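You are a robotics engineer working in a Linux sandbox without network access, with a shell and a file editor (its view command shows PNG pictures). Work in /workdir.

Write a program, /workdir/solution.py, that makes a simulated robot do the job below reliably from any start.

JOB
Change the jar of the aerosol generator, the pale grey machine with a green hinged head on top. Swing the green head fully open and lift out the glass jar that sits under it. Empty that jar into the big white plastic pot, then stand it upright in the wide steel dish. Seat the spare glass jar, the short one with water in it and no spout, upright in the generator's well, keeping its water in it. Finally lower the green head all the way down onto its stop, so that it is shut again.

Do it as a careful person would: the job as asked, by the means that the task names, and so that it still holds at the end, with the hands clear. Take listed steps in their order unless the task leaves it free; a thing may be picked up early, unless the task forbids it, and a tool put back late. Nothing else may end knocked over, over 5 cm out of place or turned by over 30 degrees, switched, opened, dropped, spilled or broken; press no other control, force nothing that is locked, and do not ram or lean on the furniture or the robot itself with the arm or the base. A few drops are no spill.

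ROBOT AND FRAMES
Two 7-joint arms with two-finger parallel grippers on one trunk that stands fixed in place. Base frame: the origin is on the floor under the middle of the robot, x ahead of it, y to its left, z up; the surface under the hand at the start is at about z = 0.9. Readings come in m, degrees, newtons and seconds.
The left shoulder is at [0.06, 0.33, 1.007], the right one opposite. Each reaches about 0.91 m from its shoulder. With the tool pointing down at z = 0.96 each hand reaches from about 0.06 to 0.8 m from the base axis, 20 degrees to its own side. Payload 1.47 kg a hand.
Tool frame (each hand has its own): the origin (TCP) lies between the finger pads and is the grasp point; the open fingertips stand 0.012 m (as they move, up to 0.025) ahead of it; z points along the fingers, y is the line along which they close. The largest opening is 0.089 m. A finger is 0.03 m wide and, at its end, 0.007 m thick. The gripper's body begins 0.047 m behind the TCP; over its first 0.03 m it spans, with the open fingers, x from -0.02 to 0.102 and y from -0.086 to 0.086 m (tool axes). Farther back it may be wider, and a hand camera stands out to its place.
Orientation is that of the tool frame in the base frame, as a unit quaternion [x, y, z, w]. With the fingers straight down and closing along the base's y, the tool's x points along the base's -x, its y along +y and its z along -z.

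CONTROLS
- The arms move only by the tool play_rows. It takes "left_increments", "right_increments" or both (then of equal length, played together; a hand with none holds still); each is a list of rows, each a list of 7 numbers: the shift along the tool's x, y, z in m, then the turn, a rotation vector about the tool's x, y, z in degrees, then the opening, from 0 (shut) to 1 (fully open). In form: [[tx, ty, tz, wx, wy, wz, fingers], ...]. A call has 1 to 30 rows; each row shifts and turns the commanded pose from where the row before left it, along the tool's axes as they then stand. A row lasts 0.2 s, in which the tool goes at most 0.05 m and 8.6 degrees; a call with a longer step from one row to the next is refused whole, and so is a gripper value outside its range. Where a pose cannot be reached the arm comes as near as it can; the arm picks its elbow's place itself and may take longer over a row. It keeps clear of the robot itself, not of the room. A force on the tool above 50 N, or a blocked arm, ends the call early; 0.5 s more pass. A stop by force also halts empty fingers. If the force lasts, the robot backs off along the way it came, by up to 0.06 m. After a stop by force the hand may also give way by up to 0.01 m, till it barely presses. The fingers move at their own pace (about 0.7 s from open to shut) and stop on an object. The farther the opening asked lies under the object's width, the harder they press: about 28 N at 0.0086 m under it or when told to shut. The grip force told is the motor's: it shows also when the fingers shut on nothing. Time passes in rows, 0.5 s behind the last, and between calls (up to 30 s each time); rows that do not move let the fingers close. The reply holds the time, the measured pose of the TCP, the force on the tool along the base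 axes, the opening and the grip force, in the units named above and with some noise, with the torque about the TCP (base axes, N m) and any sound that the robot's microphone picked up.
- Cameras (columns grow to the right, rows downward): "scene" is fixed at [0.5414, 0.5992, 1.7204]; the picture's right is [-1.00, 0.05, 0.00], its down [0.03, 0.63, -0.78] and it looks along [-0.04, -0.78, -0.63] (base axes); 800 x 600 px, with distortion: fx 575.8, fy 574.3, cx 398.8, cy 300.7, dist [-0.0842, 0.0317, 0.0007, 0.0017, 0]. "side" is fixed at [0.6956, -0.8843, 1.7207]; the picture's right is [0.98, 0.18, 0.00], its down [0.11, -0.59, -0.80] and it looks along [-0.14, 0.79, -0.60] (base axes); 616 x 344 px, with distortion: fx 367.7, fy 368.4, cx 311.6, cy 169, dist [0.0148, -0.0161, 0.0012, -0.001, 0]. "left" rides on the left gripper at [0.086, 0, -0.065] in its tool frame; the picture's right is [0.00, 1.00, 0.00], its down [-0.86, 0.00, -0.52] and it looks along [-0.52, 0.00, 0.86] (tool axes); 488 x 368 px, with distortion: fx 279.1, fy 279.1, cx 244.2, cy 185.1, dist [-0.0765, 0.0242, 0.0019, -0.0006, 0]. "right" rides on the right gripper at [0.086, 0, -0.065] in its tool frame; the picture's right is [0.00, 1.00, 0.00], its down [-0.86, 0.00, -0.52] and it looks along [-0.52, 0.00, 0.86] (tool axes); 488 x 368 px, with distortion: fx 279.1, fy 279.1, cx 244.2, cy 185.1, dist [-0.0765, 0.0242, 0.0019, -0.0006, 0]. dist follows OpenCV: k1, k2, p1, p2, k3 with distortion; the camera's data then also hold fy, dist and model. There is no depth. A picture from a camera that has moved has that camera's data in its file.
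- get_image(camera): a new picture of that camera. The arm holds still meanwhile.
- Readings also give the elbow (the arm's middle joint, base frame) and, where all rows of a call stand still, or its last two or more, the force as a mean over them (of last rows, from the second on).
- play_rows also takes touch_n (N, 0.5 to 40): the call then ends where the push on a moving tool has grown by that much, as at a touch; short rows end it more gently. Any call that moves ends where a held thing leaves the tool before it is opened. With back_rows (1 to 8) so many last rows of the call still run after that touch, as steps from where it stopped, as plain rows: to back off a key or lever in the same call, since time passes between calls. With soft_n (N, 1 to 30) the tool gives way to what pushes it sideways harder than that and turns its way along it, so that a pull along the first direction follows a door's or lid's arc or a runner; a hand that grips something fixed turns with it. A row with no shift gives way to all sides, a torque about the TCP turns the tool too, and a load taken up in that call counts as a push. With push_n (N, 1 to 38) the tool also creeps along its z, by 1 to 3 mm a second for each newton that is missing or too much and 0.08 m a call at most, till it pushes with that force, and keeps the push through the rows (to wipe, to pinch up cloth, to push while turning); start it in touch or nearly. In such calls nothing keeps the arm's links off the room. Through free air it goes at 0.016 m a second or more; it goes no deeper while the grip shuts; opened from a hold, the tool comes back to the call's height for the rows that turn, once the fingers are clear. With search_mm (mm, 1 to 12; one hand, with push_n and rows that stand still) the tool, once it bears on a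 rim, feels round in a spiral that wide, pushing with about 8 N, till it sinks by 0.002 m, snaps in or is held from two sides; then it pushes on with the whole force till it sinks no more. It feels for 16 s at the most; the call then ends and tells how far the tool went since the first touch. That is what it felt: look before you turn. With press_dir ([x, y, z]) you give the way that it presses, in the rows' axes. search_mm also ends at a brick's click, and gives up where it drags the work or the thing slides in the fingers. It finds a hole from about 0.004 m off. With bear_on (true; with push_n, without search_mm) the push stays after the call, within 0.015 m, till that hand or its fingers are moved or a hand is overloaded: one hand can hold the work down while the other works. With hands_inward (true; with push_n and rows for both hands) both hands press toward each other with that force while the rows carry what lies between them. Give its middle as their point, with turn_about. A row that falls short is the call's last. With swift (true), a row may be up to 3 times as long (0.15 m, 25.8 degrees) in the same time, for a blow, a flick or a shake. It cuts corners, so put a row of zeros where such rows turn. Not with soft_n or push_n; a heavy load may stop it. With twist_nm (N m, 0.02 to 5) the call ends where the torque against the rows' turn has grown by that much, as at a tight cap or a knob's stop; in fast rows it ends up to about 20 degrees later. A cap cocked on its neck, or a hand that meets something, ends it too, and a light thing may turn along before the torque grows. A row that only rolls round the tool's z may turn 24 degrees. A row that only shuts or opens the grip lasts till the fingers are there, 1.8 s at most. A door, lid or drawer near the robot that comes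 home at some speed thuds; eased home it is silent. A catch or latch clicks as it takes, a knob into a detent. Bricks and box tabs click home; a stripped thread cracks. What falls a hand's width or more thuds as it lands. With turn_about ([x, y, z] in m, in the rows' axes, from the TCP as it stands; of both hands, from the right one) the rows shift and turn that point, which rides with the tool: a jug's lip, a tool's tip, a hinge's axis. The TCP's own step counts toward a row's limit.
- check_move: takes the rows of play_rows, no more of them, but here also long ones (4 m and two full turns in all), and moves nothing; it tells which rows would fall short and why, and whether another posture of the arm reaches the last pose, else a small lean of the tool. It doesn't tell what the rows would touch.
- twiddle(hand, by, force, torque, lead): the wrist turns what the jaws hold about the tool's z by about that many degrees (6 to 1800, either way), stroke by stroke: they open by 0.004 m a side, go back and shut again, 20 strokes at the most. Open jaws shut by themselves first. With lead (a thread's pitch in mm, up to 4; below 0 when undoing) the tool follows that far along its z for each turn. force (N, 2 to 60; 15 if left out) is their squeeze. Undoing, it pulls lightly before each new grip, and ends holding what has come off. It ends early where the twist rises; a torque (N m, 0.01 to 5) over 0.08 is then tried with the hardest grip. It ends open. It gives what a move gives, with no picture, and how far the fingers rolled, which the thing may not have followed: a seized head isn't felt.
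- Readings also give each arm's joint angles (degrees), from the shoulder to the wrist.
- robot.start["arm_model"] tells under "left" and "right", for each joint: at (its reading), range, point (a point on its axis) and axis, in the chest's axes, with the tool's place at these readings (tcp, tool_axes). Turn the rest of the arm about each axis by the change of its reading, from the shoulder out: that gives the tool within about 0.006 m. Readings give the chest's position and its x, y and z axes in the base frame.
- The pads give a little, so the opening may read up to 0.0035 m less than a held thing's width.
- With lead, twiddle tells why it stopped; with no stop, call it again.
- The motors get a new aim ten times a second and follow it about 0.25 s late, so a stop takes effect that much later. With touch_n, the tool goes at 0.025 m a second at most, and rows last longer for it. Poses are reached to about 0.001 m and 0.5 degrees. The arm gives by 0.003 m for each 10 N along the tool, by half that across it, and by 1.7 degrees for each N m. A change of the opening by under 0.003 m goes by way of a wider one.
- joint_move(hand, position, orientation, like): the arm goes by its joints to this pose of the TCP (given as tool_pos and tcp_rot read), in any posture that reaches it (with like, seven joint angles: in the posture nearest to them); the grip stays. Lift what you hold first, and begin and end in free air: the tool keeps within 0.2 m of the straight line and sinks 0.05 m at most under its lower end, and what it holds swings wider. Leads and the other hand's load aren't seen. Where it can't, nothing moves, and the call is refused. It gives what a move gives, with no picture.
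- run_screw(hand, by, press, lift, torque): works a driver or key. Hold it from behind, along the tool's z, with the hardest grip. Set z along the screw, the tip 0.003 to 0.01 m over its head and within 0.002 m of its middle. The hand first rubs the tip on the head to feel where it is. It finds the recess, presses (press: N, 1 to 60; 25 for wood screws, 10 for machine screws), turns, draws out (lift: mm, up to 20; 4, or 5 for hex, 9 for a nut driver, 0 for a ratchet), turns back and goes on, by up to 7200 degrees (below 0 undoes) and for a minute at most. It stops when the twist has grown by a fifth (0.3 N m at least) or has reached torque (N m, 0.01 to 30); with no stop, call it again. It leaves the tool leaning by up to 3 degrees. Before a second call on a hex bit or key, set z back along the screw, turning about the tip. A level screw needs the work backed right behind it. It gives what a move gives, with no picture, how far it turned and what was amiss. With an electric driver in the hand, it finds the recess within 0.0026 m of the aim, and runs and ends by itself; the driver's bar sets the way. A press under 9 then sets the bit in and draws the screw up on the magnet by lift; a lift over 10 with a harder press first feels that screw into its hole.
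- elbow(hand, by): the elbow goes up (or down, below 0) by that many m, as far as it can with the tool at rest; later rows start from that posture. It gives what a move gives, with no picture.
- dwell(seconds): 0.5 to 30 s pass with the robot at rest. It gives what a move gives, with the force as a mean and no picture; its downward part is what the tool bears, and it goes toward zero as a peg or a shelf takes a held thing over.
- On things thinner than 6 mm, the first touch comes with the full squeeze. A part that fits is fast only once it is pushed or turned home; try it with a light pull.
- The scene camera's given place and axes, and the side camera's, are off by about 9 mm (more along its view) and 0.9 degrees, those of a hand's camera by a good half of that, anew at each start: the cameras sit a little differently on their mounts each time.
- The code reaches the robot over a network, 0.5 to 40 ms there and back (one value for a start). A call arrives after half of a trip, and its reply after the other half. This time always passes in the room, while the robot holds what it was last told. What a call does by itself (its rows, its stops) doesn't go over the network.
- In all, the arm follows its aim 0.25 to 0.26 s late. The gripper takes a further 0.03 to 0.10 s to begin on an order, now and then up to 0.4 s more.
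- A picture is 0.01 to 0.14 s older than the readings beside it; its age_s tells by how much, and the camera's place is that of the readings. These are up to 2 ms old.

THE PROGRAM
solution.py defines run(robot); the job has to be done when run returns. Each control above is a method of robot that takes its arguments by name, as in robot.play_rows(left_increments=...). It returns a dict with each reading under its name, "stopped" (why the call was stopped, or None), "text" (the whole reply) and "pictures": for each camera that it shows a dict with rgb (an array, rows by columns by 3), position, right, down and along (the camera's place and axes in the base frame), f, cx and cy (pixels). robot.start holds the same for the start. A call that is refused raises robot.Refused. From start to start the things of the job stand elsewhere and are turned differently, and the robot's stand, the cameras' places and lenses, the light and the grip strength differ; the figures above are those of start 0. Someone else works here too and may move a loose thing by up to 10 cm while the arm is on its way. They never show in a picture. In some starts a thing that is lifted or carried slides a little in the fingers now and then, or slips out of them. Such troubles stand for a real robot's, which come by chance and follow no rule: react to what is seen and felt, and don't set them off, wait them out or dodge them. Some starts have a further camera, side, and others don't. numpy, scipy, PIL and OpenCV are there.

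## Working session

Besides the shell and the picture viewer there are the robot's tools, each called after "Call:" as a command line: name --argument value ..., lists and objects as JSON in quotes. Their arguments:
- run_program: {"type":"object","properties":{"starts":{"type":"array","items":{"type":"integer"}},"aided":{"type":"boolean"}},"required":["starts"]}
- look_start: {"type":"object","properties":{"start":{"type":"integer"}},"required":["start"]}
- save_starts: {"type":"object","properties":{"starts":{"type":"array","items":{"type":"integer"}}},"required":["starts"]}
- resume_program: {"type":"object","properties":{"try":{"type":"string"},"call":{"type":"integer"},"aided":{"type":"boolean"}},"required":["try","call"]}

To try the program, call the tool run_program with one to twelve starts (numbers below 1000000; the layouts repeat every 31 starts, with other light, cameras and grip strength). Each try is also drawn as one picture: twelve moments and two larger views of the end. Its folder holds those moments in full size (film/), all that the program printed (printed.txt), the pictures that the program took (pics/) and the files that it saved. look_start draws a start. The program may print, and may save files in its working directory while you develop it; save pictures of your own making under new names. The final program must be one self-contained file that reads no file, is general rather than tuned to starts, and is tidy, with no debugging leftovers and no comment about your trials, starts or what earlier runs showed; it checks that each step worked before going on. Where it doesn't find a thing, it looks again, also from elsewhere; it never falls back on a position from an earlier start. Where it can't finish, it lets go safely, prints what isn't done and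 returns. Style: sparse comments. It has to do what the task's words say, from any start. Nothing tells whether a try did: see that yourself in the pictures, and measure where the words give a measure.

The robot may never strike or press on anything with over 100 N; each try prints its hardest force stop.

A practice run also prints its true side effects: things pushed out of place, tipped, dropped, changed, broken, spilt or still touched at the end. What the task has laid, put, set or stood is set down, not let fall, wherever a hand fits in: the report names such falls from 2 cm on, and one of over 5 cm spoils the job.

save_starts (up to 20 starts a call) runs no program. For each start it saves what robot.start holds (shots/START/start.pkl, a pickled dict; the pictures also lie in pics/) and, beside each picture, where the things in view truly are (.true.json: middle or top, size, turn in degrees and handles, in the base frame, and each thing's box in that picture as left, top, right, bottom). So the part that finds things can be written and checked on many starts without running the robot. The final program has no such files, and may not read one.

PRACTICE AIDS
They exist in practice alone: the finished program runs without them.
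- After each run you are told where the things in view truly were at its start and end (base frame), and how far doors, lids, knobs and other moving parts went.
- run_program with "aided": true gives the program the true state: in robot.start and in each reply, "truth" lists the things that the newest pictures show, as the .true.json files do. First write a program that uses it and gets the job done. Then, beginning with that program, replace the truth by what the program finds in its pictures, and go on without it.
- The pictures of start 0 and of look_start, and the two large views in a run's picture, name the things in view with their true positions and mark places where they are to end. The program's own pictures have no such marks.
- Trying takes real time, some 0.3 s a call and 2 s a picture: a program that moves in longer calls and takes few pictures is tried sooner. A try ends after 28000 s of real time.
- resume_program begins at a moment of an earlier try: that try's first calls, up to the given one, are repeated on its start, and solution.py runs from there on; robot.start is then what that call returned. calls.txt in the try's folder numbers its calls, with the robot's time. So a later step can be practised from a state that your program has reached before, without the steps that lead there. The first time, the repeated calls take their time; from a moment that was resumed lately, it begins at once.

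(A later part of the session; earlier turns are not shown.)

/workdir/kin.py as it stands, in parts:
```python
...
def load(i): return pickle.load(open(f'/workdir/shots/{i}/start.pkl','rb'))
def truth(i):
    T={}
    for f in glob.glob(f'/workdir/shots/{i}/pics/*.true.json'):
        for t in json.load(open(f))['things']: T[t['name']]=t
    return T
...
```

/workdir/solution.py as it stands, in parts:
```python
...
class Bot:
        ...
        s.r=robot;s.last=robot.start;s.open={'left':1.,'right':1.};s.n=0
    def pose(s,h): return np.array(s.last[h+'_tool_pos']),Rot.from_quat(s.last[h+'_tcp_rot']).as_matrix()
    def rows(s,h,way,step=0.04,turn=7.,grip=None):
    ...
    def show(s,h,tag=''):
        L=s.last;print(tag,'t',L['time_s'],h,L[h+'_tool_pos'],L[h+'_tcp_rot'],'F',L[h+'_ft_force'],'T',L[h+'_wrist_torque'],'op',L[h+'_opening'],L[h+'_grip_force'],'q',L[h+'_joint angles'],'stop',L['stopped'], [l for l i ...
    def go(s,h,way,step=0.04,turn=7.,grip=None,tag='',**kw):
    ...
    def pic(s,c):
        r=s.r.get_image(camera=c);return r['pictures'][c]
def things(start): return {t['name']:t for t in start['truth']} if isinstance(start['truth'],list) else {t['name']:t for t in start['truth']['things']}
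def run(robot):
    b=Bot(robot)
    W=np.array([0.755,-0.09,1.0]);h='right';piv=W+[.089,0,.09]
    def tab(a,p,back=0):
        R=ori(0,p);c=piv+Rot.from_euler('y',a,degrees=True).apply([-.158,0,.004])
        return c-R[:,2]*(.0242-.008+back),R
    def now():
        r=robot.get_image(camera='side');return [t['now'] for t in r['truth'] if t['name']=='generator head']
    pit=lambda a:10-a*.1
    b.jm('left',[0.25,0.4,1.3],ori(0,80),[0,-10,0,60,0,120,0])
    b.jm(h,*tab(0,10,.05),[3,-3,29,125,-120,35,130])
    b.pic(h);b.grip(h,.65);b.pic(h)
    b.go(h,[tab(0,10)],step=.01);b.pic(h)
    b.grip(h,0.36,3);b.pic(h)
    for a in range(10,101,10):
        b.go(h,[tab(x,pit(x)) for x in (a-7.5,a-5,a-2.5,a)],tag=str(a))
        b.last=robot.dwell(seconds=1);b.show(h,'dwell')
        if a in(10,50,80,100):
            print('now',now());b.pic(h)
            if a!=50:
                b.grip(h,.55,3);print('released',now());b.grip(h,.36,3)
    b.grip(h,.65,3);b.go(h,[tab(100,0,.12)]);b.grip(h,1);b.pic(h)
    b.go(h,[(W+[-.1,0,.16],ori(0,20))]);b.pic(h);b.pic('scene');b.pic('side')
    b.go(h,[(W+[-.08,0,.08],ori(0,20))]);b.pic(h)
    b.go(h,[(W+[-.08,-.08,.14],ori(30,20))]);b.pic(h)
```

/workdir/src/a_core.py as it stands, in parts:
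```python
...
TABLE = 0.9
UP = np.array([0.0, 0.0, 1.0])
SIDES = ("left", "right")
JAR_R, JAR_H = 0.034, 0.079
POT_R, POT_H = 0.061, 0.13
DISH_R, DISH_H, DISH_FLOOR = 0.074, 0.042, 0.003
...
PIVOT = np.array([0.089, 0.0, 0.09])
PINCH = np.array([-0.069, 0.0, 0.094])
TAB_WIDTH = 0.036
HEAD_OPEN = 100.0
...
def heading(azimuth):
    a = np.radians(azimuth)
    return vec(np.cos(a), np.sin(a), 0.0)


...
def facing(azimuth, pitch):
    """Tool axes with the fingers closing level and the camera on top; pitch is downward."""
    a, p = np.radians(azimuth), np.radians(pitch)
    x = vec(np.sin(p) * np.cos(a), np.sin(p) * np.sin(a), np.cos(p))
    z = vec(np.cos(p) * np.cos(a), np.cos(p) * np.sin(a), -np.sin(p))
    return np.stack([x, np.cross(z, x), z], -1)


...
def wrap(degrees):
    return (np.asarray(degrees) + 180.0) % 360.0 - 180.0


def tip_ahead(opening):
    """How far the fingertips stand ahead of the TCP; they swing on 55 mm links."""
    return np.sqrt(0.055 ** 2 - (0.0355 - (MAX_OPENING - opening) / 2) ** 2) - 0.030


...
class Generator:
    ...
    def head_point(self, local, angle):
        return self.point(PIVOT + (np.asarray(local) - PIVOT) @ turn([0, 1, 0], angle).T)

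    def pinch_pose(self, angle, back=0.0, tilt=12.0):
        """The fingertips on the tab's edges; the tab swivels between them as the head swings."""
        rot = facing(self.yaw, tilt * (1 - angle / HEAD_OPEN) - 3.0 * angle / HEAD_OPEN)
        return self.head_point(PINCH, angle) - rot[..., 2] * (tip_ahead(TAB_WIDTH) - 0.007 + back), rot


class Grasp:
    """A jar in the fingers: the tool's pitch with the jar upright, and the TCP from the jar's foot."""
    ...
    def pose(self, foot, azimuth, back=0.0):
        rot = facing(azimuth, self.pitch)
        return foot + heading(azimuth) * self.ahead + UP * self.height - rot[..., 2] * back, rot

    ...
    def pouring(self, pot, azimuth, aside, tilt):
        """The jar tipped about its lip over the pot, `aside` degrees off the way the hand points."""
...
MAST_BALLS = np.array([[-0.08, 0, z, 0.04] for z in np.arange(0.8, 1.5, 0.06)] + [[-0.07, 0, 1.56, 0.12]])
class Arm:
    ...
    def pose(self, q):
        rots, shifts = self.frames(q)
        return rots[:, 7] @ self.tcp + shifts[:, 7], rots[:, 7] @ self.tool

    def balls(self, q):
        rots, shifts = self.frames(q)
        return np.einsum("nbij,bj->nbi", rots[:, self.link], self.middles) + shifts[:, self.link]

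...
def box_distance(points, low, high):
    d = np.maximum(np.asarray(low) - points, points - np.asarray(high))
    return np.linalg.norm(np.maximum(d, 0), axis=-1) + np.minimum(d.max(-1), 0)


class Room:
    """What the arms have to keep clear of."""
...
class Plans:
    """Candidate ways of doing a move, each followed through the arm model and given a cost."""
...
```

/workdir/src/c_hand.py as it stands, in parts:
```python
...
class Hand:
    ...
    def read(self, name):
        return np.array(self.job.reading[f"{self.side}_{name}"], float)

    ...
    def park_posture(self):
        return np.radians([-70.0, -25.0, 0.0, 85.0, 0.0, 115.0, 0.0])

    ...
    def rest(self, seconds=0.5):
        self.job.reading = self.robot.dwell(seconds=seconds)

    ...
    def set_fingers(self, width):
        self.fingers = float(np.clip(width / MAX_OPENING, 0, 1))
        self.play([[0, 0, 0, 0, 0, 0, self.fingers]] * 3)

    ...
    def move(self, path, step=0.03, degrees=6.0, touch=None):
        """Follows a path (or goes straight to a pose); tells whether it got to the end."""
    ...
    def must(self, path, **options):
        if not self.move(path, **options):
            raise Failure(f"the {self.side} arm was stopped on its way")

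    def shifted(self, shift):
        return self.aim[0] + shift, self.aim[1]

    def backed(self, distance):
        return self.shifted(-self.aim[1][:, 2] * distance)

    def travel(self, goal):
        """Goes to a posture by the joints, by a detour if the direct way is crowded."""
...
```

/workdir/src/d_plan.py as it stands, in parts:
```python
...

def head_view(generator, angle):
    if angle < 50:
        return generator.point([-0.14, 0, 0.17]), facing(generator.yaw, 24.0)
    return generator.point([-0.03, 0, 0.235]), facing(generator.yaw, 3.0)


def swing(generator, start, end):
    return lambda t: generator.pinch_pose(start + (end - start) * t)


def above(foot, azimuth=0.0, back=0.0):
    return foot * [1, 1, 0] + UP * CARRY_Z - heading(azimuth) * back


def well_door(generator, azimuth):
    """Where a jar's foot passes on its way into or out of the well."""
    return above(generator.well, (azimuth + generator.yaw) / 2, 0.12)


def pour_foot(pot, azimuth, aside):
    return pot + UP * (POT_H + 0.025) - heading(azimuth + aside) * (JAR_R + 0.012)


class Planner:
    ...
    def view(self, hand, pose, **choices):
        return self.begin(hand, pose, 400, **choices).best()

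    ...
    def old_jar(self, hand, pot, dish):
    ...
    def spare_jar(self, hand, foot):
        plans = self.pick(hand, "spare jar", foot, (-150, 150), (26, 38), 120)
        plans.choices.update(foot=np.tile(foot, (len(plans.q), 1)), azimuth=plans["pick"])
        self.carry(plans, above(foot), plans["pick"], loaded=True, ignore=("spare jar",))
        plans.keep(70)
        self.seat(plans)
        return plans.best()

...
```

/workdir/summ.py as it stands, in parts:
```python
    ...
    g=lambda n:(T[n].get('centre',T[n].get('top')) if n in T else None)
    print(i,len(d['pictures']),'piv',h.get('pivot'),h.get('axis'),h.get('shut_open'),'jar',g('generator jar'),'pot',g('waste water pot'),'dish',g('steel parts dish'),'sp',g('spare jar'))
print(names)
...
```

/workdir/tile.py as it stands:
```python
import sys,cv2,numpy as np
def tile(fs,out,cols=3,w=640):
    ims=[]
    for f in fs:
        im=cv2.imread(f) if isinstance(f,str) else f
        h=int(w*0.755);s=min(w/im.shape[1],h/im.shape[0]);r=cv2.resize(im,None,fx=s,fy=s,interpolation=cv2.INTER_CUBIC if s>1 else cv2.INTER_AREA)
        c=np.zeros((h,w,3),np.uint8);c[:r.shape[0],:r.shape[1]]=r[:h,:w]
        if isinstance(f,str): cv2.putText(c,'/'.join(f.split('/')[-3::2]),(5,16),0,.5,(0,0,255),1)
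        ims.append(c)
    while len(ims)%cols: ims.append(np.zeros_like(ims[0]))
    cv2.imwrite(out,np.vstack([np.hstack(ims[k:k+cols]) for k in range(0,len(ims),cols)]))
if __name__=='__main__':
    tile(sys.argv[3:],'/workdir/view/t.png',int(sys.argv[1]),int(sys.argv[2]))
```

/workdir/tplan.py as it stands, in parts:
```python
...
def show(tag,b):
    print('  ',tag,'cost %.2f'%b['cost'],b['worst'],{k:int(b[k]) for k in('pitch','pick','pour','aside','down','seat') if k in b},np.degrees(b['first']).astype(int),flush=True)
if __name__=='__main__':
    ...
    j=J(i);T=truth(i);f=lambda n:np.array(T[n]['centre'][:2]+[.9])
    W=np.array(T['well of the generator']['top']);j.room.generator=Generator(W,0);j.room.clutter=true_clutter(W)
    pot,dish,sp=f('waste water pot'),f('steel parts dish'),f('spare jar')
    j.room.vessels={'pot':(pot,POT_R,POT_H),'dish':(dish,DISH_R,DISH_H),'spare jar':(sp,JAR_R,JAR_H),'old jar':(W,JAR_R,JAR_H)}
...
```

```bash
cd /workdir && python3 - <<'E'
exec(open('src/a_core.py').read())
for wx,dy in((.805,.22),(.805,.19),(.805,.17),(.755,.32)):
    g=Generator([wx,.33-dy,1],0);sh=np.array([.06,.33,1.007])
    print(wx,dy)
    for d in(.007,.004):
      for az in(0,-4,-8):
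        out=[]
        for pit in(0,-3,-8,-13):
            R=facing(az,pit);p=g.head_point(PINCH,100.)-R[:,2]*(tip_ahead(TAB_WIDTH)-d)
            v=p-sh;al=v@R[:,2];lat=np.linalg.norm(v-al*R[:,2]);out.append(round(1e3*(.6488-np.hypot(al-.2468,lat-.076)),1))
        print('  d',d,'az',az,out)
E
```

```text
0.805 0.22
  d 0.007 az 0 [np.float64(-1.7), np.float64(-0.8), np.float64(-0.5), np.float64(-0.8)]
  d 0.007 az -4 [np.float64(-0.7), np.float64(-0.5), np.float64(-1.4), np.float64(-2.6)]
  d 0.007 az -8 [np.float64(-0.5), np.float64(-0.9), np.float64(-3.3), np.float64(-6.1)]
  d 0.004 az 0 [np.float64(1.1), np.float64(2.0), np.float64(2.4), np.float64(2.2)]
  d 0.004 az -4 [np.float64(2.1), np.float64(2.4), np.float64(1.6), np.float64(0.4)]
  d 0.004 az -8 [np.float64(2.4), np.float64(2.0), np.float64(-0.3), np.float64(-3.1)]
0.805 0.19
  d 0.007 az 0 [np.float64(5.5), np.float64(6.1), np.float64(5.9), np.float64(5.3)]
  d 0.007 az -4 [np.float64(6.1), np.float64(6.0), np.float64(4.5), np.float64(2.7)]
  d 0.007 az -8 [np.float64(6.2), np.float64(5.5), np.float64(2.5), np.float64(-1.4)]
  d 0.004 az 0 [np.float64(8.3), np.float64(9.0), np.float64(8.8), np.float64(8.2)]
  d 0.004 az -4 [np.float64(9.0), np.float64(9.0), np.float64(7.5), np.float64(5.7)]
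  d 0.004 az -8 [np.float64(9.1), np.float64(8.5), np.float64(5.5), np.float64(1.6)]
0.805 0.17
  d 0.007 az 0 [np.float64(9.7), np.float64(10.1), np.float64(9.5), np.float64(8.6)]
  d 0.007 az -4 [np.float64(10.1), np.float64(9.8), np.float64(7.9), np.float64(5.4)]
  d 0.007 az -8 [np.float64(10.1), np.float64(9.3), np.float64(6.0), np.float64(1.0)]
  d 0.004 az 0 [np.float64(12.5), np.float64(13.0), np.float64(12.5), np.float64(11.5)]
  d 0.004 az -4 [np.float64(13.0), np.float64(12.8), np.float64(10.8), np.float64(8.4)]
  d 0.004 az -8 [np.float64(13.0), np.float64(12.3), np.float64(9.0), np.float64(4.0)]
0.755 0.32
  d 0.007 az 0 [np.float64(9.9), np.float64(11.8), np.float64(13.7), np.float64(14.5)]
  d 0.007 az -4 [np.float64(13.0), np.float64(14.4), np.float64(15.5), np.float64(15.8)]
  d 0.007 az -8 [np.float64(14.9), np.float64(15.7), np.float64(15.8), np.float64(15.4)]
  d 0.004 az 0 [np.float64(12.5), np.float64(14.4), np.float64(16.4), np.float64(17.3)]
  d 0.004 az -4 [np.float64(15.7), np.float64(17.1), np.float64(18.4), np.float64(18.7)]
  d 0.004 az -8 [np.float64(17.7), np.float64(18.5), np.float64(18.7), np.float64(18.3)]
```

```bash
cd /workdir
python3 - <<'E'
s=open('/workdir/src/a_core.py').read()
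s=s.replace("PINCH = np.array([-0.069, 0.0, 0.094])","PINCH = np.array([-0.068, 0.0, 0.094])")
s=s.replace("(tip_ahead(TAB_WIDTH) - 0.007 + back)","(tip_ahead(TAB_WIDTH) - 0.004 + back)").replace("- 3.0 * angle / HEAD_OPEN","- 5.0 * angle / HEAD_OPEN")
open('/workdir/src/a_core.py','w').write(s)
E
cat > dev_job0.py <<'E'

import pickle,time
np.set_printoptions(precision=4,suppress=True,linewidth=200)
def true_clutter(W):
    g=np.stack(np.meshgrid(*[np.arange(n) for n in Room.SHAPE],indexing='ij'),-1)*Room.CELL+Room.CORNER+Room.CELL/2-W*[1,1,0]
    occ=np.zeros(Room.SHAPE,bool)
    for x,y,r,z in[(-.205,.29,.038,.995),(-.185,.4,.03,.96),(-.225,.505,.03,.925),(-.065,.28,.042,1.045),(.045,.37,.055,1.17),(-.125,-.15,.025,.98),(-.21,-.47,.06,1),(-.19,-.565,.06,1),(-.185,-.38,.06,1),(.13,.12,.04,1.12),(.1,.25,.03,1.15)]:
        occ|=(np.hypot(g[...,0]-x,g[...,1]-y)<r)&(g[...,2]<z)
    occ|=box_distance(g,[-.06,-.42,0],[.12,-.21,1.03])<0
    occ|=box_distance(g,[-.08,.47,0],[.2,.7,1.25])<0
    return (ndimage.distance_transform_edt(~occ)*Room.CELL-Room.CELL/2).astype(np.float32)
NAMES={'pot':'waste water pot','dish':'steel parts dish','spare jar':'spare jar','old jar':'generator jar'}
SIZES={'pot':(POT_R,POT_H),'dish':(DISH_R,DISH_H),'spare jar':(JAR_R,JAR_H),'old jar':(JAR_R,JAR_H)}
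class Job:
    def __init__(s,robot):
        s.robot=robot;s.reading=robot.start;s.rng=np.random.default_rng(0);s.room=Room()
        s.hands={h:Hand(s,h) for h in SIDES};s.planner=Planner(s);s.T={};s.log=[];s.upd(robot.start)
    def upd(s,r):
        for t in r.get('truth',[]):
            o=s.T.get(t['name'])
            if o and t['name'] in NAMES.values() and np.linalg.norm(np.subtract(t['centre'],o['centre']))>.004 and not any(h.grasp for h in s.hands.values()): print('   MOVED',t['name'],o['centre'],t['centre'],t['tilt'],'t',s.reading['time_s'])
            elif o and t['name'] in ('waste water pot','steel parts dish') and t['centre']!=o['centre']: print('   MOVED',t['name'],o['centre'],t['centre'],'t',s.reading['time_s'])
            s.T[t['name']]=t
    def other(s,hand): return s.hands['left' if hand.side=='right' else 'right']
    def plans(s,hand,q,parked=True,**c):
        o=s.other(hand)
        return Plans(hand.arm,s.room,np.r_[o.balls(o.park_posture() if parked else None),MAST_BALLS],q,**c)
    def note(s,tag,b):
        if tag=='travel' and b['worst'].max()<.5: return
        print('  plan',tag,'cost %.2f'%b['cost'],b['worst'].round(2),{k:int(b[k]) for k in('pitch','pick','pour','aside','down','seat') if k in b},np.degrees(b['first']).astype(int))
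    def st(s,h,tag):
        L=s.reading;k=h.side
        print(tag,'t',L['time_s'],L[k+'_tool_pos'],'F',L[k+'_ft_force'],'op',L[k+'_opening'],L[k+'_grip_force'],'q',np.degrees(h.q).astype(int),L['stopped'],[l for l in L['text'].split('\n') if not l.startswith(('left_','right_','time_s','chest','left joints','right joints'))])
    def shot(s,h,tag,cam=None):
        r=s.robot.get_image(camera=cam or h.side);s.upd(r)
        s.log.append(dict(tag=tag,cam=cam or h.side,side=h.side,pic=r['pictures'][cam or h.side],truth=dict(s.T),seen=[t['name'] for t in r['truth']],reading={k:v for k,v in r.items() if k not in('pictures','truth')},grasp=h.grasp and vars(h.grasp)))
    def foot(s,n): 
        t=s.T[NAMES[n]];return np.array(t['centre'][:2]+[1.0 if t['centre'][2]>1.02 else TABLE])
    def see(s,h,n,tag):
        s.shot(h,tag);f=s.foot(n);s.room.vessels[n]=(f,*SIZES[n]);return f
    def held(s,h,n,tag):
        s.shot(h,tag);t=s.T[NAMES[n]];p,R=h.pose
        print('   held',tag,'jar in tool',R.T@(np.array(t['centre'])-p),'tilt',t['tilt'],'op',h.opening)
    def choose(s,fn):
        W=s.room.generator.well
        r={h:fn(h) for h in s.hands.values() if np.linalg.norm((W-h.arm.shoulder)[:2])<.86}
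        h=min(r,key=lambda h:r[h]['cost']+.15*h.parked);s.note(h.side,r[h]);o=s.other(h)
        if not o.parked: o.travel(o.park_posture());o.parked=True
        h.travel(r[h]['first']);return h,r[h]
    def survey(s):
        for h in s.hands.values():
            h.travel(s.planner.view(h,(np.array([.32,h.sign*.42,1.3]),facing(0.,56.)))['first'])
        for h in s.hands.values():
            s.shot(h,'survey1');h.must((np.array([.32,h.sign*.14,1.3]),facing(0.,56.)),step=.045);s.shot(h,'survey2')
            h.must((np.array([.46,h.sign*.28,1.3]),facing(0.,56.)),step=.045);s.shot(h,'survey3')
            h.travel(h.park_posture());h.parked=True
        s.shot(h,'survey','scene')
        W=np.array(s.T['well of the generator']['top']);s.room.generator=Generator(W,0);s.room.clutter=true_clutter(W)
        for n in NAMES: s.room.vessels[n]=(s.foot(n),*SIZES[n])
    def head(s,a,b):
        g=s.room.generator;h,plan=s.choose(lambda h:s.planner.head(h,a,min(b,100)))
        s.shot(h,'head_view');h.must(g.pinch_pose(a,.05));s.shot(h,'head_pre');h.set_fingers(.056)
        h.move(g.pinch_pose(a),touch=6);s.st(h,'at tab');h.set_fingers(.031);s.st(h,'pinched')
        h.move(swing(g,a,b),step=.015);s.st(h,'swung');h.set_fingers(.05);s.st(h,'released')
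        h.must(h.backed(.05));h.set_fingers(1);s.shot(h,'head_post');h.must(head_view(g,b));s.shot(h,'head_done');print('HEAD',s.T['generator head']['now'])
        s.room.head_open=b>50
    def carry(s,h,foot,az,**k):
        p,_=h.aim;g=h.grasp;a0=h.azimuth;a0=s.az+wrap(a0-s.az);f0=p-heading(a0)*g.ahead-UP*g.height;s.az=az
        return (h.move if 'touch' in k else h.must)(g.carry(f0,a0,foot,az),**k)
    def take(s,h,n,plan):
        g=Grasp(plan['pitch']);s.az=plan['pick']
        for k in range(3):
            f=s.see(h,n,n+'_pre')
            if np.linalg.norm(g.pose(f,s.az,.1)[0]-h.aim[0])<.004: break
            h.must(g.pose(f,s.az,.1))
        h.must(g.pose(f,s.az,.05));s.see(h,n,n+'_near')
        h.move(g.pose(f,s.az),touch=5);s.st(h,'at jar');s.see(h,n,n+'_at');h.rest(3);s.st(h,'empty')
        h.set_fingers(.055);s.st(h,'gripped');h.grasp=g;s.held(h,n,n+'_gripped');del s.room.vessels[n];return f
    def let_go(s,h,n):
        h.set_fingers(1);h.grasp=None;s.st(h,'let go');s.shot(h,n+'_released');h.must(h.backed(.085));s.see(h,n,n+'_left');print('  ',s.T[NAMES[n]])
    def run(s):
        s.survey();s.head(0,100.5);g=s.room.generator;V=s.room.vessels
        h,plan=s.choose(lambda h:s.planner.old_jar(h,V['pot'][0],V['dish'][0]))
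        s.take(h,'old jar',plan);s.carry(h,g.well+UP*.03,s.az,step=.01);s.held(h,'old jar','old_lifted')
        s.carry(h,well_door(g,s.az),s.az);s.held(h,'old jar','old_door');h.rest(3);s.st(h,'full')
        s.carry(h,above(V['pot'][0],plan['pour'],.09+JAR_R),plan['pour']);pot=s.see(h,'pot','pot_standoff')
        s.carry(h,pour_foot(pot,plan['pour'],plan['aside']),plan['pour']);pot=s.see(h,'pot','pot_over');s.held(h,'old jar','old_over');s.shot(h,'pot_over','scene')
        s.carry(h,pour_foot(pot,plan['pour'],plan['aside']),plan['pour'])
        P=lambda a,b:(lambda t:h.grasp.pouring(pot,plan['pour'],plan['aside'],a+(b-a)*t))
        h.must(P(0,45));h.must(P(45,75),degrees=2.5);s.shot(h,'pouring','scene');s.shot(h,'pouring');h.must(P(75,118),degrees=2.5);h.rest(3);s.st(h,'poured');s.shot(h,'poured');s.shot(h,'poured','scene');h.must(P(118,0))
        s.carry(h,above(pour_foot(pot,plan['pour'],plan['aside'])),plan['pour']);h.rest(3);s.st(h,'emptied');s.held(h,'old jar','old_emptied')
        s.carry(h,above(V['dish'][0],plan['down'],.09),plan['down']);dish=s.see(h,'dish','dish_standoff')
        s.carry(h,dish+UP*(DISH_H+.03),plan['down']);dish=s.see(h,'dish','dish_over');s.held(h,'old jar','old_dish')
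        s.carry(h,dish+UP*(DISH_H+.03),plan['down']);s.carry(h,dish+UP*.03,plan['down'])
        s.carry(h,dish-UP*.01,plan['down'],touch=4,step=.003);s.st(h,'down');s.let_go(h,'old jar');h.must(h.shifted(UP*.07));s.shot(h,'dish_done')
        h,plan=s.choose(lambda h:s.planner.spare_jar(h,V['spare jar'][0]))
        f=s.take(h,'spare jar',plan);s.carry(h,f+UP*.03,s.az,step=.01);s.held(h,'spare jar','spare_lifted');s.carry(h,above(f),s.az);s.held(h,'spare jar','spare_up')
        s.carry(h,well_door(g,plan['seat']),plan['seat']);s.held(h,'spare jar','spare_door')
        s.carry(h,g.well+UP*.03,plan['seat']);s.held(h,'spare jar','spare_over')
        s.carry(h,g.well-UP*.01,plan['seat'],touch=4,step=.003);s.st(h,'seated');s.let_go(h,'spare jar')
        s.head(s.T['generator head']['now'],-.7)
def run(robot):
    j=Job(robot)
    try: j.run()
    finally: pickle.dump(j.log,open('log.pkl','wb'))
E
cat src/a_core.py src/c_hand.py src/d_plan.py dev_job0.py > solution.py
```

```text
(no output)
```

Call:
run_program --starts '[0]' --aided true

```text
start 0: the program crashed; ended at 170 s after 116 calls; force stops 0; side effects: none; picture: runs/005_start0/film.png
truly, at the start (base frame, m): generator head middle [0.774, -0.09, 1.091], turned to -0.0 degrees (shut 0.0, open 100.0); generator jar middle [0.755, -0.09, 1.039], turned -90.0 degrees; waste water pot middle [0.399, -0.399, 0.965], turned -18.0 degrees; steel parts dish middle [0.34, -0.035, 0.921], turned 130.0 degrees; spare jar middle [0.45, 0.122, 0.939], turned -6.0 degrees; well of the generator top [0.755, -0.09, 1.0], turned -90.0 degrees
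truly, at the end (base frame, m): generator head middle [0.855, -0.09, 1.159], turned to 97.8 degrees (shut 0.0, open 100.0); generator jar middle [0.34, -0.036, 0.953], turned -171.0 degrees; waste water pot middle [0.399, -0.399, 0.965], turned -18.0 degrees; steel parts dish middle [0.34, -0.035, 0.921], turned 130.0 degrees; spare jar middle [0.754, -0.09, 1.039], turned -29.0 degrees; well of the generator top [0.755, -0.09, 1.0], turned -90.0 degrees
truly, parts that move: generator head turns from 0 (shut) to 100 (open) degrees: -0 at the start, -0 to 100 on the way, 97.8 at the end; cleaner spray trigger turns from 0 (shut) to 20 (open) degrees: -0 at the start, -0 to -0 on the way, -0 at the end; lab balance side door slides from 0 (shut) to 108 (open) mm: 0 at the start, 0 to 0 on the way, 0 at the end; lab balance tare button slides from 0 (shut) to 2 (open) mm: -0 at the start, -0 to -0 on the way, -0 at the end; generator switch turns from -12 (shut) to 12 (open) degrees: -12 at the start, -12 to -12 on the way, -12 at the end; fan switch turns from -12 (shut) to 12 (open) degrees: -12 at the start, -12 to -12 on the way, -12 at the end; fan speed dial turns from -120 (shut) to 120 (open) degrees: -120 at the start, -120 to -120 on the way, -120 at the end; lab oven door turns from 0 (shut) to 110 (open) degrees: 0 at the start, 0 to 0 on the way, 0 at the end
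-45   78  111  153 -117  115  110] None []
gripped t 146.1 [0.4472, 0.1234, 0.9531] F [-0.5, -0.1, 1.4] op 0.0677 27.8 q [ -45   78  111  153 -117  115  110] None []
   held spare jar_gripped jar in tool [-0.0102  0.0001  0.0102] tilt 0 op 0.0677
   held spare_lifted jar in tool [-0.0099  0.0003  0.0097] tilt 0 op 0.0677
   held spare_up jar in tool [-0.0099  0.0003  0.0097] tilt 0 op 0.0677
   held spare_door jar in tool [-0.0096  0.0004  0.0094] tilt 0 op 0.0677
   held spare_over jar in tool [-0.0095  0.0002  0.009 ] tilt 0 op 0.0677
seated t 159.9 [0.7518, -0.0897, 1.053] F [0.6, 0.5, 0.0] op 0.0677 28.3 q [  -3   79  100   70 -131   72   60] None []
let go t 161.2 [0.7519, -0.0896, 1.053] F [0.4, -0.6, -1.0] op 0.0888 0.1 q [  -3   79  100   70 -131   72   60] None []
   MOVED spare jar [0.754, -0.091, 1.07] [0.754, -0.09, 1.039] 0 t 161.2
   {'name': 'spare jar', 'centre': [0.754, -0.09, 1.039], 'size': [0.068, 0.068, 0.079], 'yaw': -29.0, 'tilt': 0, 'foot_top_z': [1.0, 1.079]}
  plan right cost 0.14 [0. 0. 0. 0.] {} [-94 -41  97 104   9 -14  31]
Traceback (most recent call last):
  File "solution.py", line 702, in run
    try: j.run()
         ~~~~~^^
  File "solution.py", line 699, in run
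    s.head(s.T['generator head']['now'],-.7)
    ~~~~~~^^^^^^^^^^^^^^^^^^^^^^^^^^^^^^^^^^
  File "solution.py", line 659, in head
    g=s.room.generator;h,plan=s.choose(lambda h:s.planner.head(h,a,min(b,100)))
                              ~~~~~~~~^^^^^^^^^^^^^^^^^^^^^^^^^^^^^^^^^^^^^^^^^
  File "solution.py", line 647, in choose
    h.travel(r[h]['first']);return h,r[h]
    ~~~~~~~~^^^^^^^^^^^^^^^
  File "solution.py", line 449, in travel
    self.job.reading = self.robot.joint_move(
                       ~~~~~~~~~~~~~~~~~~~~~^
Refused: it found no way there; nothing moved
```

```bash
cd /workdir; cut -c1-210 runs/005_start0/printed.txt | head -42; tail -8 runs/005_start0/calls.txt; ls runs/005_start0
```

```text
  plan travel cost 3.23 [0.8 0.  0.  0. ] {} [ -52  -27    2   43    7  104 -116]
  plan travel cost 15.68 [1.28 0.   0.   0.  ] {} [ 42 -28 -22 105   0 119 -36]
  plan right cost 0.13 [0. 0. 0. 0.] {} [-56 -33  74 123  13   5  22]
at tab t 38.1 [0.6674, -0.0914, 1.0976] F [0.7, -0.6, -0.1] op 0.056 0.1 q [-82 -43  98 124  14 -21  33] None []
pinched t 39.6 [0.6674, -0.0903, 1.0978] F [1.6, 2.6, -0.1] op 0.0361 13.2 q [-82 -43  98 124  13 -21  33] None []
swung t 44.6 [0.8529, -0.0901, 1.2425] F [-9.2, -2.5, -1.1] op 0.0361 13.7 q [-128  -59  110   65   13  -10   40] None []
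released t 46.7 [0.8526, -0.0901, 1.2425] F [0.4, -0.4, -0.7] op 0.0495 0.0 q [-128  -58  111   65   13  -10   40] None []
HEAD 97.7
  plan left cost 0.28 [0. 0. 0. 0.] {'pitch': 30, 'pick': -19, 'pour': -60, 'aside': 67, 'down': -94} [ 16  19  17  95 -67  15  68]
at jar t 72.2 [0.7513, -0.0885, 1.0506] F [-0.8, -0.4, 1.0] op 0.0886 0.1 q [ 19  39  14  74 -67  16  64] None []
empty t 75.7 [0.7516, -0.0883, 1.0501] F [0.7, -0.4, -0.6] op 0.0886 0.0 q [ 19  39  14  74 -67  16  64] None []
gripped t 77.2 [0.7516, -0.0882, 1.0503] F [0.7, 0.4, 0.3] op 0.0675 28.0 q [ 19  39  14  74 -67  16  64] None []
   held old jar_gripped jar in tool [-0.0079  0.0006  0.0089] tilt 0 op 0.0675
   held old_lifted jar in tool [-0.0071  0.0004  0.0091] tilt 0 op 0.0675
   held old_door jar in tool [-0.0072  0.0005  0.0087] tilt 0 op 0.0675
full t 84.7 [0.6338, -0.0693, 1.1278] F [0.0, -0.1, -1.5] op 0.0675 27.8 q [ 18  12  17  99 -63  18  67] None []
   held old_over jar in tool [-0.0075  0.0004  0.0089] tilt 0 op 0.0675
poured t 105.8 [0.38, -0.3976, 1.1248] F [1.0, 1.3, -0.5] op 0.0666 27.6 q [22 74 85 56  5 41 45] None []
emptied t 115.2 [0.3519, -0.401, 1.1276] F [-0.1, 0.4, -0.8] op 0.0665 27.3 q [ 44  33  31  76 -61  20  50] None []
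   held old_emptied jar in tool [-0.0098  0.      0.0082] tilt 4 op 0.0665
   held old_dish jar in tool [-0.0134  0.0005  0.0098] tilt 8 op 0.0665
down t 126.0 [0.3409, -0.0325, 0.9739] F [0.0, -0.3, -0.1] op 0.0665 28.6 q [-61  72  93 149 -56  17 -23] None []
let go t 127.3 [0.3406, -0.0325, 0.9739] F [0.5, -0.6, 0.1] op 0.0888 0.0 q [-61  72  93 150 -56  17 -23] None []
   MOVED generator jar [0.34, -0.034, 1.007] [0.34, -0.036, 0.953] 0 t 127.3
   {'name': 'generator jar', 'centre': [0.34, -0.036, 0.953], 'size': [0.068, 0.068, 0.079], 'yaw': -171.0, 'tilt': 0, 'foot_top_z': [0.914, 0.993]}
  plan left cost 0.17 [0. 0. 0. 0.] {'pitch': 33, 'pick': 12, 'seat': -10} [-30  76 125 151 -99 131 118]
at jar t 141.1 [0.4474, 0.1235, 0.9528] F [0.4, -0.1, -0.1] op 0.0888 0.1 q [ -45   78  111  153 -117  115  110] None []
empty t 144.6 [0.4472, 0.1234, 0.9529] F [0.0, -0.6, -0.2] op 0.0888 0.0 q [ -45   78  111  153 -117  115  110] None []
gripped t 146.1 [0.4472, 0.1234, 0.9531] F [-0.5, -0.1, 1.4] op 0.0677 27.8 q [ -45   78  111  153 -117  115  110] None []
   held spare jar_gripped jar in tool [-0.0102  0.0001  0.0102] tilt 0 op 0.0677
   held spare_lifted jar in tool [-0.0099  0.0003  0.0097] tilt 0 op 0.0677
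   held spare_up jar in tool [-0.0099  0.0003  0.0097] tilt 0 op 0.0677
   held spare_door jar in tool [-0.0096  0.0004  0.0094] tilt 0 op 0.0677
   held spare_over jar in tool [-0.0095  0.0002  0.009 ] tilt 0 op 0.0677
seated t 159.9 [0.7518, -0.0897, 1.053] F [0.6, 0.5, 0.0] op 0.0677 28.3 q [  -3   79  100   70 -131   72   60] None []
let go t 161.2 [0.7519, -0.0896, 1.053] F [0.4, -0.6, -1.0] op 0.0888 0.1 q [  -3   79  100   70 -131   72   60] None []
   MOVED spare jar [0.754, -0.091, 1.07] [0.754, -0.09, 1.039] 0 t 161.2
   {'name': 'spare jar', 'centre': [0.754, -0.09, 1.039], 'size': [0.068, 0.068, 0.079], 'yaw': -29.0, 'tilt': 0, 'foot_top_z': [1.0, 1.079]}
  plan right cost 0.14 [0. 0. 0. 0.] {} [-94 -41  97 104   9 -14  31]
Traceback (most recent call last):
108 159.9 s dwell
109 161.2 s play_rows
110 161.2 s get_image
111 162.9 s play_rows
112 162.9 s get_image
113 165.1 s joint_move
114 166.6 s joint_move
115 169.2 s joint_move
calls.txt
film
film.png
log.pkl
pics
printed.txt
solution.py
```

View /workdir/runs/005_start0/film.png

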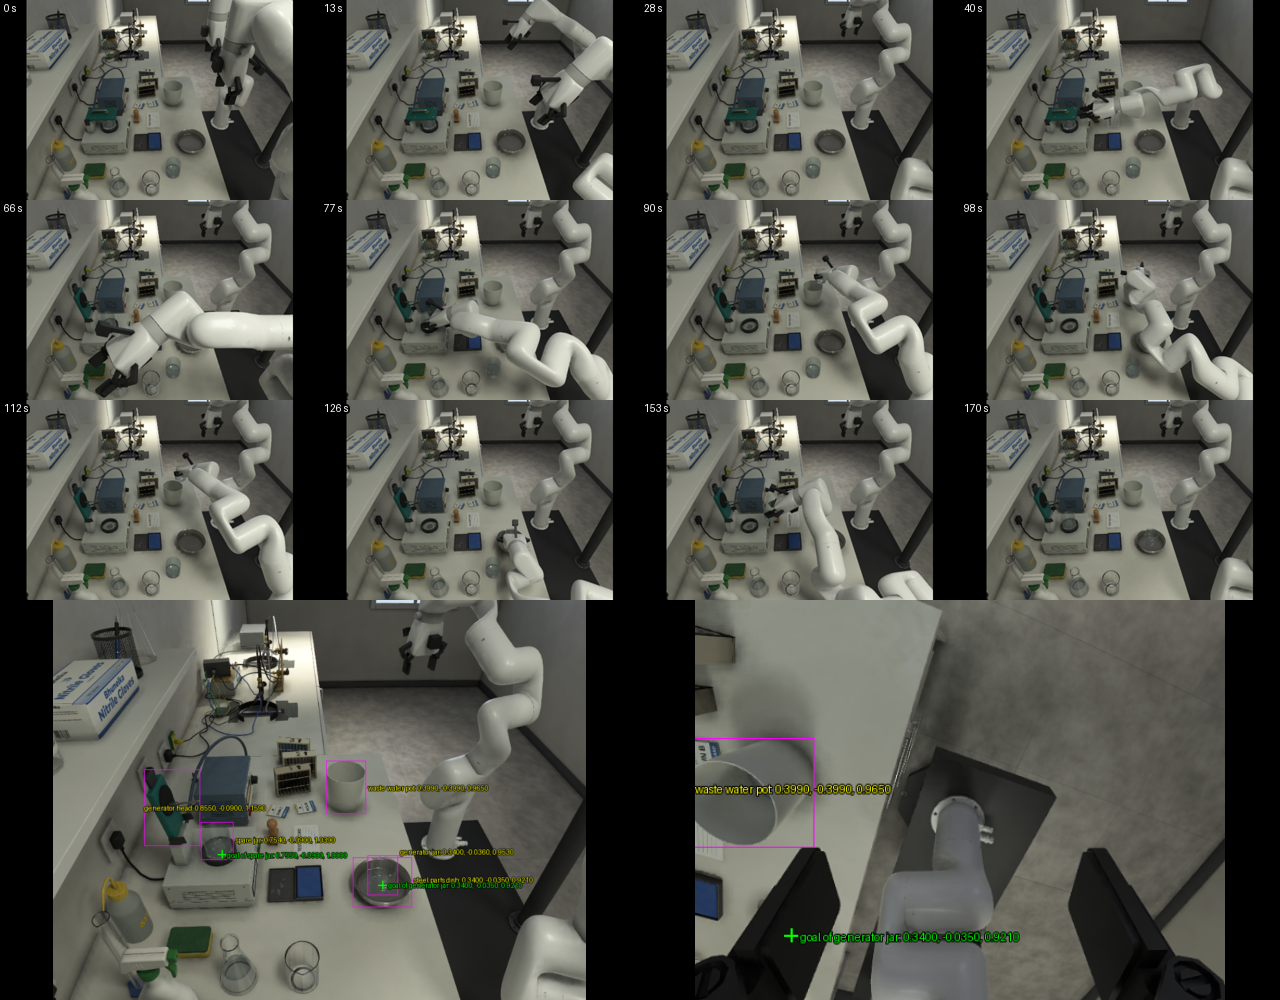

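```bash
cd /workdir
cat > lv.py <<'E'
import pickle,sys,cv2,numpy as np,glob
from tile import tile
def logs(pat): return [(d.split('/')[-2],pickle.load(open(d,'rb'))) for d in sorted(glob.glob(f'/workdir/runs/{pat}/log.pkl'))]
def lab(e,n=''):
    im=e['pic']['rgb'][:,:,::-1].copy();cv2.putText(im,n+' '+e['tag'],(4,14),0,.5,(0,0,255),1);return im
if __name__=='__main__':
    ims=[lab(e,n) for n,L in logs(sys.argv[1]) for e in L if any(t in e['tag'] for t in sys.argv[4:]) and e['cam']!='scene']
    tile(ims,'/workdir/view/t.png',int(sys.argv[2]),int(sys.argv[3]))
E
python3 lv.py '005*' 4 488 survey old_ pot_ dish_ 'old jar_pre' 'old jar_at'
```

```text
(no output)
```

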